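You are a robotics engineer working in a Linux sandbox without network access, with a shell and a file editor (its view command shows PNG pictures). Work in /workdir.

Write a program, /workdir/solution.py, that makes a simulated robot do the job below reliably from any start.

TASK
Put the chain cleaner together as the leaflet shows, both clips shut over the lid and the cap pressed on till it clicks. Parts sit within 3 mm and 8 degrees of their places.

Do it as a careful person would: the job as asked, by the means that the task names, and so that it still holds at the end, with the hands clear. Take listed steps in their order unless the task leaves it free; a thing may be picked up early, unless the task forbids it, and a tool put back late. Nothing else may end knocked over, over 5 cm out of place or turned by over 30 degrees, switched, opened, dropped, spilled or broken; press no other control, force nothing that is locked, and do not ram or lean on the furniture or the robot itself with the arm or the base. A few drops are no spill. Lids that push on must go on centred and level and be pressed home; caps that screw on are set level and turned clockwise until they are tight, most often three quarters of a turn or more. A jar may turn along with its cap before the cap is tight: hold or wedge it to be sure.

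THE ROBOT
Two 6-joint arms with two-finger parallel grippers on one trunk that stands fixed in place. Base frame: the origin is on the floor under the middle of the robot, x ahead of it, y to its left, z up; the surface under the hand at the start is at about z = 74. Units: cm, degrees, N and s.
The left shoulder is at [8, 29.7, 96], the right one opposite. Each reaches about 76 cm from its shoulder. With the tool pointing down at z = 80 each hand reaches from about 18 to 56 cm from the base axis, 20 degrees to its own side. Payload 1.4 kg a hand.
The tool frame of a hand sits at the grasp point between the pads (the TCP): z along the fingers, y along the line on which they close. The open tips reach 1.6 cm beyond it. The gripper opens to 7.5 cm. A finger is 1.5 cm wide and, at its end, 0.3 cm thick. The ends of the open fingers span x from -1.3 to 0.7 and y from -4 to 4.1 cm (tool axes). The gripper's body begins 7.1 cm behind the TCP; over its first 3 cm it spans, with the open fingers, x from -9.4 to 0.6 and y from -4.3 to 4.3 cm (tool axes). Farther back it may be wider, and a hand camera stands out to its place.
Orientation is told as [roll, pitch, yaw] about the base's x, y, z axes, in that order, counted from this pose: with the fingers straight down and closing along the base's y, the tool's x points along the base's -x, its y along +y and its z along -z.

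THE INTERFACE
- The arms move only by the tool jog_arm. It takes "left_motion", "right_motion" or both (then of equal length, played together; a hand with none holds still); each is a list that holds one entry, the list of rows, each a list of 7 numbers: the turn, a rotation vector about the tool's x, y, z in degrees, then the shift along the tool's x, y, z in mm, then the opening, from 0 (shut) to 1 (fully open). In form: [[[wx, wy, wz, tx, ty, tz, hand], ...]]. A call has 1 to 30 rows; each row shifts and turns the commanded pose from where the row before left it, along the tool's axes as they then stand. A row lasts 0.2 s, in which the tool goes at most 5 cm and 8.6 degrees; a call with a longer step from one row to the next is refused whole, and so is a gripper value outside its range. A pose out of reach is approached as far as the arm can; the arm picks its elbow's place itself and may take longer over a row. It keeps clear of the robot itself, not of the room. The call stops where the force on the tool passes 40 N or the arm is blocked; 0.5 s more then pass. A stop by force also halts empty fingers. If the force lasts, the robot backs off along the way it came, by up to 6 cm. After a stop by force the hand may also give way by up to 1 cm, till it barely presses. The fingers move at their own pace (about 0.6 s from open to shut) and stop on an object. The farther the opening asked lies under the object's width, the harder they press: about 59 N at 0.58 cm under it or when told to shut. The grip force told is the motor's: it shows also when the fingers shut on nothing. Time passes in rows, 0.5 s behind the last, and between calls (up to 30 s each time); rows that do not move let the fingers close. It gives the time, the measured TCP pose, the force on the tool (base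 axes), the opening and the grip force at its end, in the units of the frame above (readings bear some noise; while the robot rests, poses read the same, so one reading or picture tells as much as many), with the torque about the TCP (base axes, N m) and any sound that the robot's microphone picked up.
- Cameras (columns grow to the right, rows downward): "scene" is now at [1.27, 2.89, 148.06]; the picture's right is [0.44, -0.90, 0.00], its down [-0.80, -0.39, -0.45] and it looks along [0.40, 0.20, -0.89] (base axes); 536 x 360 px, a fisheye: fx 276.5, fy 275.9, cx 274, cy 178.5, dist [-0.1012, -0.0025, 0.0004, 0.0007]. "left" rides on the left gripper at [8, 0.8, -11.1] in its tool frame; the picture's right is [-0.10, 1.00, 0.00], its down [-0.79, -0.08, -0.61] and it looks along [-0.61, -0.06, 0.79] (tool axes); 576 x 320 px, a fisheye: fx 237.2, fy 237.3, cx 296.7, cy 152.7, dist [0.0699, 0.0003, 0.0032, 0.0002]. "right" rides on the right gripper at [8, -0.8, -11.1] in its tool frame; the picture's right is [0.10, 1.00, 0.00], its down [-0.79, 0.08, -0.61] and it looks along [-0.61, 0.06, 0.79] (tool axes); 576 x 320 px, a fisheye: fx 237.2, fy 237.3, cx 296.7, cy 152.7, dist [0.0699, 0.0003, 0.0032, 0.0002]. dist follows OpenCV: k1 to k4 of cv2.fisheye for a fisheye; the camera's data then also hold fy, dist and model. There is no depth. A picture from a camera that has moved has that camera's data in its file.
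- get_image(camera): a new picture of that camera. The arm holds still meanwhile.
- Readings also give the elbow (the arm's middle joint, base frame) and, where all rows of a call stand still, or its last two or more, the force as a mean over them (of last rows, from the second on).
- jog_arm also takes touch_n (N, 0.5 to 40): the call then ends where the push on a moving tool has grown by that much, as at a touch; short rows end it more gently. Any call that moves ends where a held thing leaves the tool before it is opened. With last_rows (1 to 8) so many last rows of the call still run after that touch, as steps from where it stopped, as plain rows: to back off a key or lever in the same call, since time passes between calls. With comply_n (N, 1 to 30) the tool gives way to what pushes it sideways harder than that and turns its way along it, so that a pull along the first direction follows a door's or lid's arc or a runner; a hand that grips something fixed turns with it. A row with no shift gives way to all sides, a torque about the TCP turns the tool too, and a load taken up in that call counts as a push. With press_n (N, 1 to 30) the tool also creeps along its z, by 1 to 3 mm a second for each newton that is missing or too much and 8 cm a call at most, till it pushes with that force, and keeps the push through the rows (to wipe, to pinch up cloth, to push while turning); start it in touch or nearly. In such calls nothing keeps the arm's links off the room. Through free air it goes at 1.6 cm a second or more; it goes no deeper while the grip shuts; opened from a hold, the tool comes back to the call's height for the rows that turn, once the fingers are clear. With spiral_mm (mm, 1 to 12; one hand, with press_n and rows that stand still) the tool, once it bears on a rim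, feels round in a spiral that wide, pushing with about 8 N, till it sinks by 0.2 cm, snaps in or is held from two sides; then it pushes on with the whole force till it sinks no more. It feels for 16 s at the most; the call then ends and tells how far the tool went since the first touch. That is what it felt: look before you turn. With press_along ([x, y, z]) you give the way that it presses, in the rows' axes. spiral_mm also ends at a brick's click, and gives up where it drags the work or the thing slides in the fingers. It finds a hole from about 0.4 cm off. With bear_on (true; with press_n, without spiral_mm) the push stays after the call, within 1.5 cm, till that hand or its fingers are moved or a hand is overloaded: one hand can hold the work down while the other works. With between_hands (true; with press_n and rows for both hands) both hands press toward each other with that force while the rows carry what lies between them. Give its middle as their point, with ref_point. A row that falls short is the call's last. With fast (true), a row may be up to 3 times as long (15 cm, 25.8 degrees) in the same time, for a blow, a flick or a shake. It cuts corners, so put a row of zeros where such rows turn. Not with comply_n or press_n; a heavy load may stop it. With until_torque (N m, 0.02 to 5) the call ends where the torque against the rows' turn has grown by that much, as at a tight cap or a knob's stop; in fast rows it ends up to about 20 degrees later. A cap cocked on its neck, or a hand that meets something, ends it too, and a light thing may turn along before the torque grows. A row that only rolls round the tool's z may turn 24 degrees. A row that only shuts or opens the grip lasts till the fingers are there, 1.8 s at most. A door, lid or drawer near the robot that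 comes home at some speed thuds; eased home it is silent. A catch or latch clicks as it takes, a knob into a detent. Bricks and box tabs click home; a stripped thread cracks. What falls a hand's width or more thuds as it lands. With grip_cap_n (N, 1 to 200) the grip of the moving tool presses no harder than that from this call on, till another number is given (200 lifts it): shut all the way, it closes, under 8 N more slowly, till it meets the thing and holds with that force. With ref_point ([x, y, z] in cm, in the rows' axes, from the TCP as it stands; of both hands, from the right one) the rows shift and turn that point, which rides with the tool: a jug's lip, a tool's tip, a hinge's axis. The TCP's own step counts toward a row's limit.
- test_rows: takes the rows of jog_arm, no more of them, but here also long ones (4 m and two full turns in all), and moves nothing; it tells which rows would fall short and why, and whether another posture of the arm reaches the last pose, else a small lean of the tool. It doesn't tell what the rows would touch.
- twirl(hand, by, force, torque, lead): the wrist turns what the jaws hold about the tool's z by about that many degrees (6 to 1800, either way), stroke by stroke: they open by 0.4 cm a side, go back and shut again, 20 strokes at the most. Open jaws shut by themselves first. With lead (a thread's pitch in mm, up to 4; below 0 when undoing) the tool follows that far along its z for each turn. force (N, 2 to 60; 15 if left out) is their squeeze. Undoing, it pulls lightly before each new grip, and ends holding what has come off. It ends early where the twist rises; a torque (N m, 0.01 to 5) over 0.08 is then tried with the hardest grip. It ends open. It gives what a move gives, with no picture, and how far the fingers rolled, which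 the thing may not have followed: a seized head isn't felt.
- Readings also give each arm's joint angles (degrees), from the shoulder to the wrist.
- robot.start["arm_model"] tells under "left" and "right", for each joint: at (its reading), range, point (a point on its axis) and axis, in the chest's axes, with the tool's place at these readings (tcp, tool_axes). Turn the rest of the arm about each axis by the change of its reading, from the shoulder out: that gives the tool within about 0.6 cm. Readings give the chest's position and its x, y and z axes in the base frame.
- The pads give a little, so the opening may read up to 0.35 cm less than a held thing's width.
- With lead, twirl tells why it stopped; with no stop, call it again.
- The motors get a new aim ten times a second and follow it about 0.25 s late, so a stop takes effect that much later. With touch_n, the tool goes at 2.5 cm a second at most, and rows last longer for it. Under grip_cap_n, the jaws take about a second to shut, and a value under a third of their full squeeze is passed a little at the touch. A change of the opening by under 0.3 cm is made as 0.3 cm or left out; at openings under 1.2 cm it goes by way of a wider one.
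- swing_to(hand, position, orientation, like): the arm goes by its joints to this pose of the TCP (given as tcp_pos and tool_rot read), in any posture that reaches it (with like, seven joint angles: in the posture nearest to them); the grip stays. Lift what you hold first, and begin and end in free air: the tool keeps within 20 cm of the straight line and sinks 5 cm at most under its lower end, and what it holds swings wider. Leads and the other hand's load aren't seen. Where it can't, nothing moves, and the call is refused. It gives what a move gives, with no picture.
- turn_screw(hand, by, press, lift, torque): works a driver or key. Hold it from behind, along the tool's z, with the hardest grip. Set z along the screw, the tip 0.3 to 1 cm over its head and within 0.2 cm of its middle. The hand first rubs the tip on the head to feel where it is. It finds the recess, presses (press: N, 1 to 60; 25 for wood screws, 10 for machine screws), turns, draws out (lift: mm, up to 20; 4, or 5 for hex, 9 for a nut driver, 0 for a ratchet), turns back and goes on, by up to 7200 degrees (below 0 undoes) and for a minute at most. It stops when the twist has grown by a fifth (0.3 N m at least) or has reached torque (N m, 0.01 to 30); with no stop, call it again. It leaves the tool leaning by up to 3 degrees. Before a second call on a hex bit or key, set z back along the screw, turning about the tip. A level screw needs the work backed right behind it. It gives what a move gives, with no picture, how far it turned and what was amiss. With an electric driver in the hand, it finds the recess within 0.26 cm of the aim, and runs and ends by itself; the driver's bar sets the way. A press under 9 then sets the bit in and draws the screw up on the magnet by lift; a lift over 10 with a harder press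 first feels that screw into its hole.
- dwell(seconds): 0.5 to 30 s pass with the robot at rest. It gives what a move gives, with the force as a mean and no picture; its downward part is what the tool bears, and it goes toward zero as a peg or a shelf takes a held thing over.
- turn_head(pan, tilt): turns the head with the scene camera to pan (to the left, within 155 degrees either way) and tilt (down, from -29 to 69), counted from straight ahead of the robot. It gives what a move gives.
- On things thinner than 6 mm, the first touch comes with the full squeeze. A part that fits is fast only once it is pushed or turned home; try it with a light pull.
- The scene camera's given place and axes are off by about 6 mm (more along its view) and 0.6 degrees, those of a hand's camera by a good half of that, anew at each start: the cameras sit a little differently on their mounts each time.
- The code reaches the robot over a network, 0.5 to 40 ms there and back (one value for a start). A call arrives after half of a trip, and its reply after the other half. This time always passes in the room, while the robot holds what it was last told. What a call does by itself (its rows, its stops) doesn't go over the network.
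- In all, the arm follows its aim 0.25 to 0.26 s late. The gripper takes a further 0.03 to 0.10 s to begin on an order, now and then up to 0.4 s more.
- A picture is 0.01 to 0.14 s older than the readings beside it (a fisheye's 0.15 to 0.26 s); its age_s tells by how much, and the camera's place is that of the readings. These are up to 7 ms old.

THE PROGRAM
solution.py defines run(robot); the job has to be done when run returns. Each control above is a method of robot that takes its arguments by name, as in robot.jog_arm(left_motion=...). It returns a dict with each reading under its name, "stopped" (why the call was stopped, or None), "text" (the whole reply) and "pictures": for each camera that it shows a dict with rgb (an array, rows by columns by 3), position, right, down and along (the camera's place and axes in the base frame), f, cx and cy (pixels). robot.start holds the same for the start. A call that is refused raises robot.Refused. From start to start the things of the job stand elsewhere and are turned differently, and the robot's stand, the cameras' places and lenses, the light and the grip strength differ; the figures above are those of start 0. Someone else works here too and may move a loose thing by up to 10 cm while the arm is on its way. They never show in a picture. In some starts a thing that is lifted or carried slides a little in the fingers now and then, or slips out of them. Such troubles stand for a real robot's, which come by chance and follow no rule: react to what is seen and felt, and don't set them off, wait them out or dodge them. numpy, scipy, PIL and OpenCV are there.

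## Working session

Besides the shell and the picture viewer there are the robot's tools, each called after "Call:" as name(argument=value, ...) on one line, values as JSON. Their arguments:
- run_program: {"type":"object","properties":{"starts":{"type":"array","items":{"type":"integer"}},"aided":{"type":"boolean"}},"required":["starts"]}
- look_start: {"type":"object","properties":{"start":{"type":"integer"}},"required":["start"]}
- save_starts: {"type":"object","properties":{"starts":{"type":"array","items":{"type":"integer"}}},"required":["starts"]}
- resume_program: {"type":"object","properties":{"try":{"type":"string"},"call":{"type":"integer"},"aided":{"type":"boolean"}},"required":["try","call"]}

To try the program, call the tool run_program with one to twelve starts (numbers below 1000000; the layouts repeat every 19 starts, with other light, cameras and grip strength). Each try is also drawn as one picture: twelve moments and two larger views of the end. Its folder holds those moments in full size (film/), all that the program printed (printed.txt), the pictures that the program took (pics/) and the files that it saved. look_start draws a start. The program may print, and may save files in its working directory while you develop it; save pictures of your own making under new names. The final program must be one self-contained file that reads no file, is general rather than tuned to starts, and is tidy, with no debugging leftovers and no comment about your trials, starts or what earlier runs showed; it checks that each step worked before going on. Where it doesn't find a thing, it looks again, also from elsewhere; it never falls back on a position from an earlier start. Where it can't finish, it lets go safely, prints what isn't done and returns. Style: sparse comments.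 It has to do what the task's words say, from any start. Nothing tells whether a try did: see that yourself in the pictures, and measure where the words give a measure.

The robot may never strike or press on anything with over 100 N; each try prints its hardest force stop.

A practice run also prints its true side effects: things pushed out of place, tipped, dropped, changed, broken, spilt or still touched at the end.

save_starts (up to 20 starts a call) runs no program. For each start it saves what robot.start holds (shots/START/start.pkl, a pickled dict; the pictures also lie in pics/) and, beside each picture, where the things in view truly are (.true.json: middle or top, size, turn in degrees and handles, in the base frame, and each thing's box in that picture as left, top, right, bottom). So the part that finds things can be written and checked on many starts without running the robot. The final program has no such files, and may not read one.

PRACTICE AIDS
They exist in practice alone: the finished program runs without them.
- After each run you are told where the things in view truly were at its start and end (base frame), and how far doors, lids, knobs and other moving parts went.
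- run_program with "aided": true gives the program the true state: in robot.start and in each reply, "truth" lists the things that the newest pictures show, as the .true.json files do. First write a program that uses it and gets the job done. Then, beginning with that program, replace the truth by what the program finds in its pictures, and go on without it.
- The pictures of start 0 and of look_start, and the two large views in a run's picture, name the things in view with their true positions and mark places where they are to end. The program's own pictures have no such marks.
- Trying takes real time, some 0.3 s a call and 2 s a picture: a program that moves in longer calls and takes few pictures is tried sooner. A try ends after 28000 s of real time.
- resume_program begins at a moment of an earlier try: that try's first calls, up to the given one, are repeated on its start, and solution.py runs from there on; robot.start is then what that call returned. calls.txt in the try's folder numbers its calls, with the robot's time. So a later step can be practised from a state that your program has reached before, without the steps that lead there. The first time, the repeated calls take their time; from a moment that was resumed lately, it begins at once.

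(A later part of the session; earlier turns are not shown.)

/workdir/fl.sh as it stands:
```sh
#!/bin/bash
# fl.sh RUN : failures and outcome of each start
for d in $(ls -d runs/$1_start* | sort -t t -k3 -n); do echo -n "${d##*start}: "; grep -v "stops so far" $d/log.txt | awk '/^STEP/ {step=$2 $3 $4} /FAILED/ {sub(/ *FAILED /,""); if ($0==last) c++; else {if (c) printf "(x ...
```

Call:
run_program(starts=[134,143,144,145,146,147,148,149,150,151,152,153], aided=true)

```text
start 134: the program ran to its end; ended at 1694 s after 1023 calls; force stops 0; side effects: none; picture: runs/054_start134/film.png
truly, at the start (base frame, cm): blue cleaner tub middle [41.3, 4.5, 76.4], turned -72.0 degrees; round magnet middle [47.4, 11.3, 75.1], turned -45.0 degrees; yellow sponge middle [76.6, 20.2, 76.7], turned 49.0 degrees; brush wheel middle [38.8, 41.4, 75.6], turned 32.0 degrees; paddle wheel middle [47.9, 18.5, 75.6], turned 114.0 degrees; brush wheel middle [40.5, 27.7, 75.6], turned -17.0 degrees; clear cleaner lid middle [60.0, 9.4, 75.8], turned -47.0 degrees; black handle middle [22.6, 27.0, 75.1], turned 180.0 degrees; orange filler cap middle [46.8, -8.4, 74.6], turned -160.0 degrees; front orange clip middle [38.8, 2.8, 77.6], turned to 80.0 degrees (shut 0.0, open 80.0); back orange clip middle [46.4, 5.3, 77.6], turned to 80.0 degrees (shut 0.0, open 80.0); scrap tray middle [25.7, 41.0, 75.1], turned -45.0 degrees; new seal middle [17.1, 44.7, 74.5], turned -45.0 degrees; leaflet middle [61.1, 41.4, 87.3], turned -42.0 degrees; worn seal middle [22.8, 50.4, 74.5], turned -45.0 degrees; twenty-one tooth sprocket middle [55.5, -21.7, 77.7], turned -62.0 degrees
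truly, at the end (base frame, cm): blue cleaner tub middle [34.6, 13.6, 76.4], turned -30.0 degrees; round magnet middle [38.2, 9.0, 75.5], turned 170.0 degrees; yellow sponge middle [40.4, 11.6, 77.1], turned 150.0 degrees; brush wheel middle [30.8, 17.1, 78.1], turned -30.0 degrees; paddle wheel middle [34.2, 15.2, 78.1], turned 150.0 degrees; brush wheel middle [37.6, 13.2, 78.1], turned -30.0 degrees; clear cleaner lid middle [35.2, 14.6, 80.0], turned -30.0 degrees; black handle middle [28.1, 11.0, 75.3], turned -30.0 degrees; orange filler cap middle [35.2, 14.6, 81.8], turned -171.0 degrees; scrap tray middle [25.7, 41.0, 75.1], turned -45.0 degrees; worn seal middle [22.8, 50.4, 74.5], turned -45.0 degrees; leaflet middle [29.7, 72.9, 87.3], turned -45.0 degrees; back orange clip middle [37.2, 16.5, 78.7], turned to 0.0 degrees (shut 0.0, open 80.0); front orange clip middle [34.5, 11.8, 78.7], turned to 0.0 degrees (shut 0.0, open 80.0); leaflet middle [61.2, 42.5, 87.3], turned -40.0 degrees
truly, parts that move: front orange clip turns from 0 (shut) to 80 (open) degrees: 80 at the start, -0 to 82.4 on the way, 0 at the end; back orange clip turns from 0 (shut) to 80 (open) degrees: 80 at the start, -0 to 82 on the way, 0 at the end

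start 143: the program ran to its end; ended at 1029 s after 592 calls; force stops 0; side effects: none; picture: runs/054_start143/film.png
truly, at the start (base frame, cm): blue cleaner tub middle [52.5, 25.9, 76.4], turned 153.0 degrees; round magnet middle [49.9, 13.2, 75.1], turned 53.0 degrees; yellow sponge middle [41.6, -4.2, 76.7], turned 53.0 degrees; brush wheel middle [44.6, 10.3, 75.6], turned 7.0 degrees; paddle wheel middle [27.8, 7.8, 75.6], turned -83.0 degrees; brush wheel middle [60.3, 4.8, 75.6], turned -97.0 degrees; clear cleaner lid middle [70.2, 8.2, 75.8], turned -41.0 degrees; black handle middle [37.9, 30.2, 75.1], turned 153.0 degrees; orange filler cap middle [46.9, -13.3, 74.6], turned -49.0 degrees; back orange clip middle [49.4, 21.8, 77.6], turned to 80.0 degrees (shut 0.0, open 80.0); scrap tray middle [25.7, 41.0, 75.1], turned -45.0 degrees; front orange clip middle [53.0, 28.9, 77.6], turned to 80.0 degrees (shut 0.0, open 80.0); twenty-one tooth sprocket middle [55.5, -21.7, 77.7], turned -62.0 degrees; new seal middle [17.1, 44.7, 74.5], turned -45.0 degrees; sixteen tooth sprocket middle [63.3, -13.6, 77.7], turned -74.0 degrees; worn seal middle [22.8, 50.3, 74.5], turned -45.0 degrees
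truly, at the end (base frame, cm): blue cleaner tub middle [35.0, 21.0, 76.4], turned -16.0 degrees; round magnet middle [39.8, 17.4, 75.5], turned -112.0 degrees; yellow sponge middle [41.3, 20.4, 77.1], turned -16.0 degrees; brush wheel middle [38.0, 21.3, 78.1], turned -16.0 degrees; paddle wheel middle [34.3, 22.4, 78.1], turned -16.0 degrees; brush wheel middle [30.6, 23.4, 78.1], turned 164.0 degrees; clear cleaner lid middle [35.4, 22.0, 80.0], turned -16.0 degrees; black handle middle [29.4, 16.8, 75.3], turned -16.0 degrees; orange filler cap middle [35.4, 22.0, 81.8], turned -8.0 degrees; worn seal middle [22.8, 50.3, 74.5], turned -45.0 degrees; scrap tray middle [25.7, 41.0, 75.1], turned -45.0 degrees; leaflet middle [29.7, 72.9, 87.3], turned -45.0 degrees; back orange clip middle [36.9, 24.4, 78.7], turned to 0.0 degrees (shut 0.0, open 80.0); front orange clip middle [35.4, 19.2, 78.7], turned to 0.0 degrees (shut 0.0, open 80.0)
truly, parts that move: back orange clip turns from 0 (shut) to 80 (open) degrees: 80 at the start, -0 to 80.8 on the way, 0 at the end; front orange clip turns from 0 (shut) to 80 (open) degrees: 80 at the start, -0 to 81.1 on the way, 0 at the end

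start 144: the program ran to its end; ended at 1030 s after 639 calls; force stops 0; side effects: none; picture: runs/054_start144/film.png
truly, at the start (base frame, cm): blue cleaner tub middle [51.0, 8.8, 76.4], turned 80.0 degrees; round magnet middle [41.9, -1.0, 75.1], turned -62.0 degrees; yellow sponge middle [30.5, 14.1, 76.7], turned 75.0 degrees; brush wheel middle [39.6, 28.6, 75.6], turned 177.0 degrees; paddle wheel middle [62.5, 15.7, 75.6], turned 162.0 degrees; brush wheel middle [57.6, -9.8, 75.6], turned -15.0 degrees; clear cleaner lid middle [37.1, -12.0, 75.8], turned 14.0 degrees; black handle middle [47.3, 28.8, 75.1], turned -149.0 degrees; orange filler cap middle [48.3, -13.6, 74.6], turned -113.0 degrees; back orange clip middle [46.1, 10.5, 77.6], turned to 80.0 degrees (shut 0.0, open 80.0); sixteen tooth sprocket middle [35.1, -24.4, 77.7], turned -119.0 degrees; twenty-one tooth sprocket middle [23.9, -24.6, 77.7], turned -107.0 degrees; front orange clip middle [54.0, 9.2, 77.6], turned to 80.0 degrees (shut 0.0, open 80.0); thirteen tooth sprocket middle [44.5, -25.2, 77.7], turned -112.0 degrees; fifteen tooth sprocket middle [34.1, -34.4, 77.7], turned -83.0 degrees; scrap tray middle [47.2, 40.8, 75.1], turned -90.0 degrees
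truly, at the end (base frame, cm): blue cleaner tub middle [35.4, 17.3, 76.4], turned -22.0 degrees; round magnet middle [39.7, 13.2, 75.5], turned 156.0 degrees; yellow sponge middle [41.5, 16.1, 77.1], turned 157.0 degrees; brush wheel middle [38.4, 17.3, 78.1], turned 158.0 degrees; paddle wheel middle [34.8, 18.7, 78.1], turned 158.0 degrees; brush wheel middle [31.2, 20.2, 78.1], turned -22.0 degrees; clear cleaner lid middle [35.9, 18.3, 80.0], turned -22.0 degrees; black handle middle [29.4, 13.7, 75.3], turned -22.0 degrees; orange filler cap middle [35.9, 18.3, 81.8], turned -119.0 degrees; seventeen tooth sprocket middle [23.3, -46.2, 77.7], turned -68.0 degrees; nineteen tooth sprocket middle [23.5, -36.0, 77.7], turned -104.0 degrees; blue spacer middle [22.3, -55.7, 77.1], turned -90.0 degrees; fourteen tooth sprocket middle [33.5, -44.6, 77.7], turned -74.0 degrees; blue spacer middle [28.7, -55.7, 77.1], turned -90.0 degrees; fifteen tooth sprocket middle [34.1, -34.4, 77.7], turned -83.0 degrees; blue spacer middle [35.1, -55.7, 77.1], turned -90.0 degrees
truly, parts that move: back orange clip turns from 0 (shut) to 80 (open) degrees: 80 at the start, -0 to 80.9 on the way, 0 at the end; front orange clip turns from 0 (shut) to 80 (open) degrees: 80 at the start, -0 to 81 on the way, 0 at the end

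start 145: the program ran to its end; ended at 1035 s after 605 calls; force stops 0; side effects: none; picture: runs/054_start145/film.png
truly, at the start (base frame, cm): blue cleaner tub middle [47.9, -5.1, 76.4], turned -97.0 degrees; round magnet middle [45.6, -16.3, 75.1], turned 14.0 degrees; yellow sponge middle [56.0, 0.0, 76.7], turned -42.0 degrees; brush wheel middle [29.5, -3.6, 75.6], turned -150.0 degrees; paddle wheel middle [47.9, 15.0, 75.6], turned -22.0 degrees; brush wheel middle [38.2, 2.0, 75.6], turned 122.0 degrees; clear cleaner lid middle [54.2, -27.7, 75.8], turned -99.0 degrees; black handle middle [54.4, 14.8, 75.1], turned 6.0 degrees; orange filler cap middle [44.9, -22.5, 74.6], turned 19.0 degrees; sixteen tooth sprocket middle [35.1, -39.4, 77.7], turned -119.0 degrees; front orange clip middle [45.0, -5.6, 77.6], turned to 80.0 degrees (shut 0.0, open 80.0); twenty-one tooth sprocket middle [23.9, -39.6, 77.7], turned -107.0 degrees; new seal middle [43.7, 34.5, 74.5], turned -90.0 degrees; thirteen tooth sprocket middle [44.5, -40.2, 77.7], turned -112.0 degrees; back orange clip middle [52.9, -6.5, 77.6], turned to 80.0 degrees (shut 0.0, open 80.0); worn seal middle [51.7, 34.5, 74.5], turned -90.0 degrees
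truly, at the end (base frame, cm): blue cleaner tub middle [35.2, 18.6, 76.4], turned -20.0 degrees; round magnet middle [39.6, 14.7, 75.5], turned -53.0 degrees; yellow sponge middle [41.4, 17.5, 77.1], turned -20.0 degrees; brush wheel middle [38.2, 18.7, 78.1], turned 160.0 degrees; paddle wheel middle [34.6, 20.0, 78.1], turned -20.0 degrees; brush wheel middle [30.9, 21.4, 78.1], turned 160.0 degrees; clear cleaner lid middle [35.6, 19.7, 80.1], turned 160.0 degrees; black handle middle [29.4, 14.8, 75.3], turned -20.0 degrees; orange filler cap middle [35.6, 19.7, 81.8], turned 60.0 degrees; twenty-one tooth sprocket middle [23.9, -39.6, 77.7], turned -107.0 degrees; nineteen tooth sprocket middle [23.5, -51.0, 77.7], turned -104.0 degrees; fifteen tooth sprocket middle [34.1, -49.4, 77.7], turned -83.0 degrees; sixteen tooth sprocket middle [35.1, -39.4, 77.7], turned -119.0 degrees; seventeen tooth sprocket middle [23.3, -61.2, 77.7], turned -68.0 degrees; sprocket board middle [33.7, -50.0, 76.0], turned -90.0 degrees; fourteen tooth sprocket middle [33.5, -59.6, 77.7], turned -74.0 degrees
truly, parts that move: front orange clip turns from 0 (shut) to 80 (open) degrees: 80 at the start, -0 to 80.8 on the way, 0 at the end; back orange clip turns from 0 (shut) to 80 (open) degrees: 80 at the start, 0 to 80.7 on the way, 0 at the end

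start 146: the program ran to its end; ended at 477 s after 289 calls; force stops 0; side effects: none; picture: runs/054_start146/film.png
truly, at the start (base frame, cm): blue cleaner tub middle [44.1, 18.9, 76.4], turned 97.0 degrees; round magnet middle [62.0, 5.6, 75.1], turned -118.0 degrees; yellow sponge middle [46.1, -9.6, 76.7], turned 161.0 degrees; brush wheel middle [62.4, 38.3, 75.6], turned 162.0 degrees; paddle wheel middle [62.2, 21.3, 75.6], turned 86.0 degrees; brush wheel middle [45.8, -0.6, 75.6], turned -149.0 degrees; clear cleaner lid middle [55.1, -2.8, 75.8], turned 97.0 degrees; black handle middle [52.7, 28.0, 75.1], turned -4.0 degrees; orange filler cap middle [39.7, -1.0, 74.6], turned -141.0 degrees; seventeen tooth sprocket middle [28.3, -41.2, 77.7], turned -68.0 degrees; back orange clip middle [38.9, 19.1, 77.6], turned to 80.0 degrees (shut 0.0, open 80.0); blue spacer middle [27.3, -50.7, 77.1], turned -90.0 degrees; fourteen tooth sprocket middle [38.5, -39.6, 77.7], turned -74.0 degrees; blue spacer middle [33.7, -50.7, 77.1], turned -90.0 degrees; nineteen tooth sprocket middle [28.5, -31.0, 77.7], turned -104.0 degrees; front orange clip middle [46.8, 20.1, 77.6], turned to 80.0 degrees (shut 0.0, open 80.0)
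truly, at the end (base frame, cm): blue cleaner tub middle [36.1, 17.9, 76.4], turned -20.0 degrees; round magnet middle [40.6, 14.0, 75.5], turned 149.0 degrees; yellow sponge middle [34.4, -7.2, 75.0], turned 82.0 degrees; brush wheel middle [62.4, 38.3, 75.6], turned 162.0 degrees; paddle wheel middle [62.2, 21.3, 75.6], turned 86.0 degrees; brush wheel middle [45.8, -0.6, 75.6], turned -149.0 degrees; clear cleaner lid middle [55.1, -2.8, 75.8], turned 97.0 degrees; black handle middle [52.7, 28.0, 75.1], turned -4.0 degrees; orange filler cap middle [39.7, -1.0, 74.6], turned -141.0 degrees; seventeen tooth sprocket middle [28.3, -41.2, 77.7], turned -68.0 degrees; blue spacer middle [27.3, -50.7, 77.1], turned -90.0 degrees; blue spacer middle [33.7, -50.7, 77.1], turned -90.0 degrees; nineteen tooth sprocket middle [28.5, -31.0, 77.7], turned -104.0 degrees; fourteen tooth sprocket middle [38.5, -39.6, 77.7], turned -74.0 degrees; spacer board middle [33.7, -57.0, 75.7], turned -90.0 degrees; blue spacer middle [40.1, -50.7, 77.1], turned -90.0 degrees
truly, parts that move: back orange clip turns from 0 (shut) to 80 (open) degrees: 80 at the start, 80 to 80.2 on the way, 80.2 at the end; front orange clip turns from 0 (shut) to 80 (open) degrees: 80 at the start, 80 to 80.2 on the way, 80.2 at the end

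start 147: the program ran to its end; ended at 991 s after 605 calls; force stops 0; side effects: none; picture: runs/054_start147/film.png
truly, at the start (base frame, cm): blue cleaner tub middle [44.8, 26.8, 76.4], turned -179.0 degrees; round magnet middle [48.1, 13.3, 75.1], turned 70.0 degrees; yellow sponge middle [30.2, 20.7, 76.7], turned 32.0 degrees; brush wheel middle [35.1, 37.1, 75.6], turned 31.0 degrees; paddle wheel middle [52.4, 38.8, 75.6], turned 22.0 degrees; brush wheel middle [32.9, 49.8, 75.6], turned -43.0 degrees; clear cleaner lid middle [59.0, 8.3, 75.8], turned 72.0 degrees; black handle middle [55.1, 47.5, 75.1], turned -35.0 degrees; orange filler cap middle [45.0, 38.5, 74.6], turned -167.0 degrees; twenty-one tooth sprocket middle [23.9, -4.6, 77.7], turned -107.0 degrees; sixteen tooth sprocket middle [35.1, -4.4, 77.7], turned -119.0 degrees; fifteen tooth sprocket middle [34.1, -14.4, 77.7], turned -83.0 degrees; nineteen tooth sprocket middle [23.5, -16.0, 77.7], turned -104.0 degrees; thirteen tooth sprocket middle [44.5, -5.2, 77.7], turned -112.0 degrees; sprocket board middle [33.7, -15.0, 76.0], turned -90.0 degrees; twelve tooth sprocket middle [43.7, -14.8, 77.7], turned -121.0 degrees
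truly, at the end (base frame, cm): blue cleaner tub middle [41.0, 24.8, 76.4], turned -8.0 degrees; round magnet middle [46.1, 21.9, 75.5], turned -59.0 degrees; yellow sponge middle [47.3, 25.0, 77.1], turned -8.0 degrees; brush wheel middle [36.3, 26.6, 78.1], turned -8.0 degrees; paddle wheel middle [40.0, 26.1, 78.1], turned -8.0 degrees; brush wheel middle [44.0, 25.5, 78.1], turned -8.0 degrees; clear cleaner lid middle [41.2, 25.9, 80.0], turned 172.0 degrees; black handle middle [36.0, 19.9, 75.3], turned -8.0 degrees; orange filler cap middle [41.2, 25.9, 81.8], turned 170.0 degrees; blue spacer middle [22.3, -35.7, 77.1], turned -90.0 degrees; blue spacer middle [28.7, -35.7, 77.1], turned -90.0 degrees; spacer board middle [28.7, -42.0, 75.7], turned -90.0 degrees; blue spacer middle [35.1, -35.7, 77.1], turned -90.0 degrees; seventeen tooth sprocket middle [23.3, -26.2, 77.7], turned -68.0 degrees; back orange clip middle [42.4, 28.5, 78.7], turned to 0.0 degrees (shut 0.0, open 80.0); fourteen tooth sprocket middle [33.5, -24.6, 77.7], turned -74.0 degrees
truly, parts that move: front orange clip turns from 0 (shut) to 80 (open) degrees: 80 at the start, -0 to 80.9 on the way, 0 at the end; back orange clip turns from 0 (shut) to 80 (open) degrees: 80 at the start, 0 to 80.8 on the way, 0 at the end

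start 148: the program ran to its end; ended at 1105 s after 620 calls; force stops 0; side effects: none; picture: runs/054_start148/film.png
truly, at the start (base frame, cm): blue cleaner tub middle [51.5, 7.7, 76.4], turned -18.0 degrees; round magnet middle [47.2, -9.9, 75.1], turned 123.0 degrees; yellow sponge middle [69.1, 13.1, 76.7], turned -115.0 degrees; brush wheel middle [69.6, 21.9, 75.6], turned 151.0 degrees; paddle wheel middle [49.6, -3.4, 75.6], turned -68.0 degrees; brush wheel middle [57.0, 27.7, 75.6], turned -49.0 degrees; clear cleaner lid middle [67.9, -9.3, 75.8], turned -78.0 degrees; black handle middle [43.2, 32.3, 75.1], turned 11.0 degrees; orange filler cap middle [65.2, 7.6, 74.6], turned 138.0 degrees; twenty-one tooth sprocket middle [33.9, -24.6, 77.7], turned -107.0 degrees; back orange clip middle [53.9, 12.2, 77.6], turned to 80.0 degrees (shut 0.0, open 80.0); sixteen tooth sprocket middle [45.1, -24.4, 77.7], turned -119.0 degrees; nineteen tooth sprocket middle [33.5, -36.0, 77.7], turned -104.0 degrees; fifteen tooth sprocket middle [44.1, -34.4, 77.7], turned -83.0 degrees; thirteen tooth sprocket middle [54.5, -25.2, 77.7], turned -112.0 degrees; sprocket board middle [43.7, -35.0, 76.0], turned -90.0 degrees
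truly, at the end (base frame, cm): blue cleaner tub middle [37.1, 17.0, 76.4], turned -21.0 degrees; round magnet middle [41.4, 13.0, 75.5], turned 58.0 degrees; yellow sponge middle [43.3, 15.9, 77.1], turned 159.0 degrees; brush wheel middle [32.8, 19.9, 78.1], turned 159.0 degrees; paddle wheel middle [36.5, 18.4, 78.1], turned -21.0 degrees; brush wheel middle [40.1, 17.0, 78.1], turned -21.0 degrees; clear cleaner lid middle [37.5, 18.1, 80.0], turned -21.0 degrees; black handle middle [31.2, 13.3, 75.3], turned -21.0 degrees; orange filler cap middle [37.5, 18.1, 81.8], turned 127.0 degrees; seventeen tooth sprocket middle [33.3, -46.2, 77.7], turned -68.0 degrees; nineteen tooth sprocket middle [33.5, -36.0, 77.7], turned -104.0 degrees; blue spacer middle [32.3, -55.7, 77.1], turned -90.0 degrees; blue spacer middle [38.7, -55.7, 77.1], turned -90.0 degrees; fourteen tooth sprocket middle [43.5, -44.6, 77.7], turned -74.0 degrees; twenty-one tooth sprocket middle [33.9, -24.6, 77.7], turned -107.0 degrees; fifteen tooth sprocket middle [44.1, -34.4, 77.7], turned -83.0 degrees
truly, parts that move: back orange clip turns from 0 (shut) to 80 (open) degrees: 80 at the start, -0 to 80.6 on the way, 0 at the end; front orange clip turns from 0 (shut) to 80 (open) degrees: 80 at the start, -0 to 80.8 on the way, 0 at the end

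start 149: the program ran to its end; ended at 958 s after 584 calls; force stops 0; side effects: none; picture: runs/054_start149/film.png
truly, at the start (base frame, cm): blue cleaner tub middle [42.1, 6.2, 76.4], turned -102.0 degrees; round magnet middle [32.7, 23.8, 75.1], turned -80.0 degrees; yellow sponge middle [57.6, -8.2, 76.7], turned 118.0 degrees; brush wheel middle [45.6, 24.0, 75.6], turned -51.0 degrees; paddle wheel middle [57.8, 25.4, 75.6], turned -37.0 degrees; brush wheel middle [55.8, 4.1, 75.6], turned -48.0 degrees; clear cleaner lid middle [71.1, 8.8, 75.8], turned 129.0 degrees; black handle middle [36.9, 32.6, 75.1], turned 1.0 degrees; orange filler cap middle [50.4, 17.1, 74.6], turned 80.0 degrees; front orange clip middle [39.1, 6.0, 77.6], turned to 80.0 degrees (shut 0.0, open 80.0); back orange clip middle [46.9, 4.4, 77.6], turned to 80.0 degrees (shut 0.0, open 80.0); scrap tray middle [25.7, 41.0, 75.1], turned -45.0 degrees; twenty-one tooth sprocket middle [55.5, -21.7, 77.7], turned -62.0 degrees; sixteen tooth sprocket middle [63.3, -13.6, 77.7], turned -74.0 degrees; new seal middle [17.1, 44.7, 74.5], turned -45.0 degrees; worn seal middle [22.8, 50.4, 74.5], turned -45.0 degrees
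truly, at the end (base frame, cm): blue cleaner tub middle [36.0, 9.6, 76.4], turned -34.0 degrees; round magnet middle [39.4, 4.8, 75.5], turned 171.0 degrees; yellow sponge middle [41.6, 7.1, 77.1], turned 146.0 degrees; brush wheel middle [32.4, 13.3, 78.1], turned 146.0 degrees; paddle wheel middle [35.6, 11.2, 78.1], turned -34.0 degrees; brush wheel middle [38.9, 9.0, 78.1], turned -34.0 degrees; clear cleaner lid middle [36.6, 10.5, 80.0], turned 147.0 degrees; black handle middle [29.3, 7.3, 75.3], turned -34.0 degrees; orange filler cap middle [36.6, 10.5, 81.8], turned 67.0 degrees; scrap tray middle [25.7, 41.0, 75.1], turned -45.0 degrees; worn seal middle [22.8, 50.4, 74.5], turned -45.0 degrees; leaflet middle [29.7, 72.9, 87.3], turned -45.0 degrees; back orange clip middle [38.8, 12.3, 78.7], turned to 0.0 degrees (shut 0.0, open 80.0)
truly, parts that move: front orange clip turns from 0 (shut) to 80 (open) degrees: 80 at the start, -0 to 80.9 on the way, 0 at the end; back orange clip turns from 0 (shut) to 80 (open) degrees: 80 at the start, -0 to 80.7 on the way, 0 at the end

start 150: the program ran to its end; ended at 930 s after 556 calls; force stops 0; side effects: none; picture: runs/054_start150/film.png
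truly, at the start (base frame, cm): blue cleaner tub middle [41.2, 14.0, 76.4], turned 7.0 degrees; round magnet middle [49.7, 2.4, 75.1], turned 75.0 degrees; yellow sponge middle [56.7, -11.2, 76.7], turned 18.0 degrees; brush wheel middle [40.9, 25.7, 75.6], turned 146.0 degrees; paddle wheel middle [52.0, 22.2, 75.6], turned -4.0 degrees; brush wheel middle [48.5, 36.3, 75.6], turned -94.0 degrees; clear cleaner lid middle [33.2, 1.4, 75.8], turned 12.0 degrees; black handle middle [27.3, 34.5, 75.1], turned 19.0 degrees; orange filler cap middle [57.8, 16.2, 74.6], turned -121.0 degrees; twenty-one tooth sprocket middle [23.9, -14.6, 77.7], turned -107.0 degrees; sixteen tooth sprocket middle [35.1, -14.4, 77.7], turned -119.0 degrees; back orange clip middle [41.5, 19.2, 77.6], turned to 80.0 degrees (shut 0.0, open 80.0); front orange clip middle [42.4, 11.3, 77.6], turned to 80.0 degrees (shut 0.0, open 80.0); fifteen tooth sprocket middle [34.1, -24.4, 77.7], turned -83.0 degrees; nineteen tooth sprocket middle [23.5, -26.0, 77.7], turned -104.0 degrees; thirteen tooth sprocket middle [44.5, -15.2, 77.7], turned -112.0 degrees
truly, at the end (base frame, cm): blue cleaner tub middle [36.5, 16.2, 76.4], turned -16.0 degrees; round magnet middle [41.2, 12.7, 75.5], turned -88.0 degrees; yellow sponge middle [42.7, 15.6, 77.1], turned 164.0 degrees; brush wheel middle [32.0, 18.6, 78.1], turned 165.0 degrees; paddle wheel middle [35.7, 17.6, 78.1], turned -16.0 degrees; brush wheel middle [39.4, 16.5, 78.1], turned 165.0 degrees; clear cleaner lid middle [36.8, 17.3, 80.0], turned -15.0 degrees; black handle middle [30.9, 12.0, 75.3], turned -16.0 degrees; orange filler cap middle [36.8, 17.3, 81.8], turned -107.0 degrees; blue spacer middle [22.3, -45.7, 77.1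], turned -90.0 degrees; seventeen tooth sprocket middle [23.3, -36.2, 77.7], turned -68.0 degrees; blue spacer middle [28.7, -45.7, 77.1], turned -90.0 degrees; blue spacer middle [35.1, -45.7, 77.1], turned -90.0 degrees; fourteen tooth sprocket middle [33.5, -34.6, 77.7], turned -74.0 degrees; spacer board middle [28.7, -52.0, 75.7], turned -90.0 degrees; nineteen tooth sprocket middle [23.5, -26.0, 77.7], turned -104.0 degrees
truly, parts that move: back orange clip turns from 0 (shut) to 80 (open) degrees: 80 at the start, -0 to 83.7 on the way, 0 at the end; front orange clip turns from 0 (shut) to 80 (open) degrees: 80 at the start, -0 to 90.2 on the way, 0 at the end

start 151: the program ran to its end; ended at 1053 s after 591 calls; force stops 0; side effects: none; picture: runs/054_start151/film.png
truly, at the start (base frame, cm): blue cleaner tub middle [43.2, 18.4, 76.4], turned -160.0 degrees; round magnet middle [48.6, 4.7, 75.1], turned -113.0 degrees; yellow sponge middle [65.0, 24.3, 76.7], turned 115.0 degrees; brush wheel middle [61.1, 42.9, 75.6], turned 20.0 degrees; paddle wheel middle [59.2, 26.8, 75.6], turned 13.0 degrees; brush wheel middle [36.4, 43.0, 75.6], turned -60.0 degrees; clear cleaner lid middle [60.3, 1.8, 75.8], turned -72.0 degrees; black handle middle [51.0, 31.9, 75.1], turned -64.0 degrees; twenty-one tooth sprocket middle [28.9, -9.6, 77.7], turned -107.0 degrees; sixteen tooth sprocket middle [40.1, -9.4, 77.7], turned -119.0 degrees; nineteen tooth sprocket middle [28.5, -21.0, 77.7], turned -104.0 degrees; fifteen tooth sprocket middle [39.1, -19.4, 77.7], turned -83.0 degrees; sprocket board middle [38.7, -20.0, 76.0], turned -90.0 degrees; back orange clip middle [44.1, 13.4, 77.6], turned to 80.0 degrees (shut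 0.0, open 80.0); thirteen tooth sprocket middle [49.5, -10.2, 77.7], turned -112.0 degrees; twelve tooth sprocket middle [48.7, -19.8, 77.7], turned -121.0 degrees
truly, at the end (base frame, cm): blue cleaner tub middle [34.2, 17.6, 76.4], turned -21.0 degrees; round magnet middle [38.6, 13.7, 75.5], turned 74.0 degrees; yellow sponge middle [40.3, 16.5, 77.1], turned -21.0 degrees; brush wheel middle [37.2, 17.7, 78.1], turned -21.0 degrees; paddle wheel middle [33.5, 19.1, 78.1], turned -21.0 degrees; brush wheel middle [29.9, 20.4, 78.1], turned -21.0 degrees; clear cleaner lid middle [34.6, 18.7, 80.0], turned -21.0 degrees; black handle middle [28.2, 13.9, 75.3], turned -21.0 degrees; orange filler cap middle [34.6, 18.7, 81.8], turned 98.0 degrees; blue spacer middle [27.3, -40.7, 77.1], turned -90.0 degrees; blue spacer middle [33.7, -40.7, 77.1], turned -90.0 degrees; seventeen tooth sprocket middle [28.3, -31.2, 77.7], turned -68.0 degrees; spacer board middle [33.7, -47.0, 75.7], turned -90.0 degrees; blue spacer middle [40.1, -40.7, 77.1], turned -90.0 degrees; fourteen tooth sprocket middle [38.5, -29.6, 77.7], turned -74.0 degrees; nineteen tooth sprocket middle [28.5, -21.0, 77.7], turned -104.0 degrees
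truly, parts that move: back orange clip turns from 0 (shut) to 80 (open) degrees: 80 at the start, -0 to 81 on the way, 0 at the end; front orange clip turns from 0 (shut) to 80 (open) degrees: 80 at the start, -0 to 81 on the way, 0 at the end

start 152: the program ran to its end; ended at 963 s after 580 calls; force stops 0; side effects: none; picture: runs/054_start152/film.png
truly, at the start (base frame, cm): blue cleaner tub middle [35.6, 14.5, 76.4], turned 1.0 degrees; round magnet middle [36.9, -6.6, 75.1], turned 162.0 degrees; yellow sponge middle [43.8, 22.3, 76.7], turned 58.0 degrees; brush wheel middle [55.5, 6.9, 75.6], turned 132.0 degrees; paddle wheel middle [41.3, 5.8, 75.6], turned -117.0 degrees; brush wheel middle [50.1, 13.8, 75.6], turned -174.0 degrees; clear cleaner lid middle [47.4, -9.5, 75.8], turned -118.0 degrees; black handle middle [34.4, 28.0, 75.1], turned 6.0 degrees; orange filler cap middle [35.3, 8.2, 74.6], turned -102.0 degrees; back orange clip middle [36.4, 19.6, 77.6], turned to 80.0 degrees (shut 0.0, open 80.0); front orange clip middle [36.5, 11.6, 77.6], turned to 80.0 degrees (shut 0.0, open 80.0); twenty-one tooth sprocket middle [23.9, -24.6, 77.7], turned -107.0 degrees; sixteen tooth sprocket middle [35.1, -24.4, 77.7], turned -119.0 degrees; thirteen tooth sprocket middle [44.5, -25.2, 77.7], turned -112.0 degrees; fifteen tooth sprocket middle [34.1, -34.4, 77.7], turned -83.0 degrees; nineteen tooth sprocket middle [23.5, -36.0, 77.7], turned -104.0 degrees
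truly, at the end (base frame, cm): blue cleaner tub middle [35.3, 18.4, 76.4], turned -23.0 degrees; round magnet middle [39.6, 14.3, 75.5], turned 19.0 degrees; yellow sponge middle [41.5, 17.1, 77.1], turned -23.0 degrees; brush wheel middle [38.3, 18.3, 78.1], turned 157.0 degrees; paddle wheel middle [34.7, 19.8, 78.1], turned -22.0 degrees; brush wheel middle [31.1, 21.3, 78.1], turned 157.0 degrees; clear cleaner lid middle [35.7, 19.4, 80.0], turned 158.0 degrees; black handle middle [29.2, 14.8, 75.3], turned -23.0 degrees; orange filler cap middle [35.7, 19.4, 81.8], turned -90.0 degrees; seventeen tooth sprocket middle [23.3, -46.2, 77.7], turned -68.0 degrees; nineteen tooth sprocket middle [23.5, -36.0, 77.7], turned -104.0 degrees; blue spacer middle [22.3, -55.7, 77.1], turned -90.0 degrees; fourteen tooth sprocket middle [33.5, -44.6, 77.7], turned -74.0 degrees; blue spacer middle [28.7, -55.7, 77.1], turned -90.0 degrees; fifteen tooth sprocket middle [34.1, -34.4, 77.7], turned -83.0 degrees; blue spacer middle [35.1, -55.7, 77.1], turned -90.0 degrees
truly, parts that move: back orange clip turns from 0 (shut) to 80 (open) degrees: 80 at the start, -0 to 80.8 on the way, 0 at the end; front orange clip turns from 0 (shut) to 80 (open) degrees: 80 at the start, -0 to 80.9 on the way, 0 at the end

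start 153: the program ran to its end; ended at 1162 s after 669 calls; force stops 0; side effects: none; picture: runs/054_start153/film.png
truly, at the start (base frame, cm): blue cleaner tub middle [41.3, 4.5, 76.4], turned -72.0 degrees; round magnet middle [47.4, 11.3, 75.1], turned -45.0 degrees; yellow sponge middle [76.6, 20.2, 76.7], turned 49.0 degrees; brush wheel middle [38.9, 41.4, 75.6], turned 32.0 degrees; paddle wheel middle [47.9, 18.5, 75.6], turned 114.0 degrees; brush wheel middle [40.5, 27.7, 75.6], turned -17.0 degrees; clear cleaner lid middle [60.0, 9.4, 75.8], turned -47.0 degrees; black handle middle [22.6, 26.9, 75.1], turned 180.0 degrees; orange filler cap middle [46.8, -8.4, 74.6], turned -160.0 degrees; front orange clip middle [38.8, 2.8, 77.6], turned to 80.0 degrees (shut 0.0, open 80.0); back orange clip middle [46.4, 5.2, 77.6], turned to 80.0 degrees (shut 0.0, open 80.0); scrap tray middle [25.7, 41.0, 75.1], turned -45.0 degrees; leaflet middle [61.1, 41.4, 87.3], turned -42.0 degrees; new seal middle [17.1, 44.7, 74.5], turned -45.0 degrees; worn seal middle [22.8, 50.3, 74.5], turned -45.0 degrees; twenty-one tooth sprocket middle [55.5, -21.7, 77.7], turned -62.0 degrees
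truly, at the end (base frame, cm): blue cleaner tub middle [34.9, 17.8, 76.4], turned -23.0 degrees; round magnet middle [39.2, 13.7, 75.5], turned -67.0 degrees; yellow sponge middle [40.9, 16.6, 77.1], turned -23.0 degrees; brush wheel middle [37.9, 17.8, 78.1], turned -23.0 degrees; paddle wheel middle [34.3, 19.2, 78.1], turned 157.0 degrees; brush wheel middle [30.7, 20.7, 78.1], turned -23.0 degrees; clear cleaner lid middle [35.3, 18.9, 80.0], turned -22.0 degrees; black handle middle [28.8, 14.3, 75.3], turned -23.0 degrees; orange filler cap middle [35.3, 18.9, 81.8], turned -101.0 degrees; scrap tray middle [25.7, 41.0, 75.1], turned -45.0 degrees; worn seal middle [22.8, 50.3, 74.5], turned -45.0 degrees; leaflet middle [29.7, 72.9, 87.3], turned -45.0 degrees; back orange clip middle [37.1, 21.0, 78.7], turned to 0.0 degrees (shut 0.0, open 80.0); front orange clip middle [35.0, 16.0, 78.7], turned to 0.0 degrees (shut 0.0, open 80.0); leaflet middle [61.1, 42.1, 87.3], turned -41.0 degrees
truly, parts that move: front orange clip turns from 0 (shut) to 80 (open) degrees: 80 at the start, -0 to 80.9 on the way, 0 at the end; back orange clip turns from 0 (shut) to 80 (open) degrees: 80 at the start, -0 to 80.7 on the way, 0 at the end
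```

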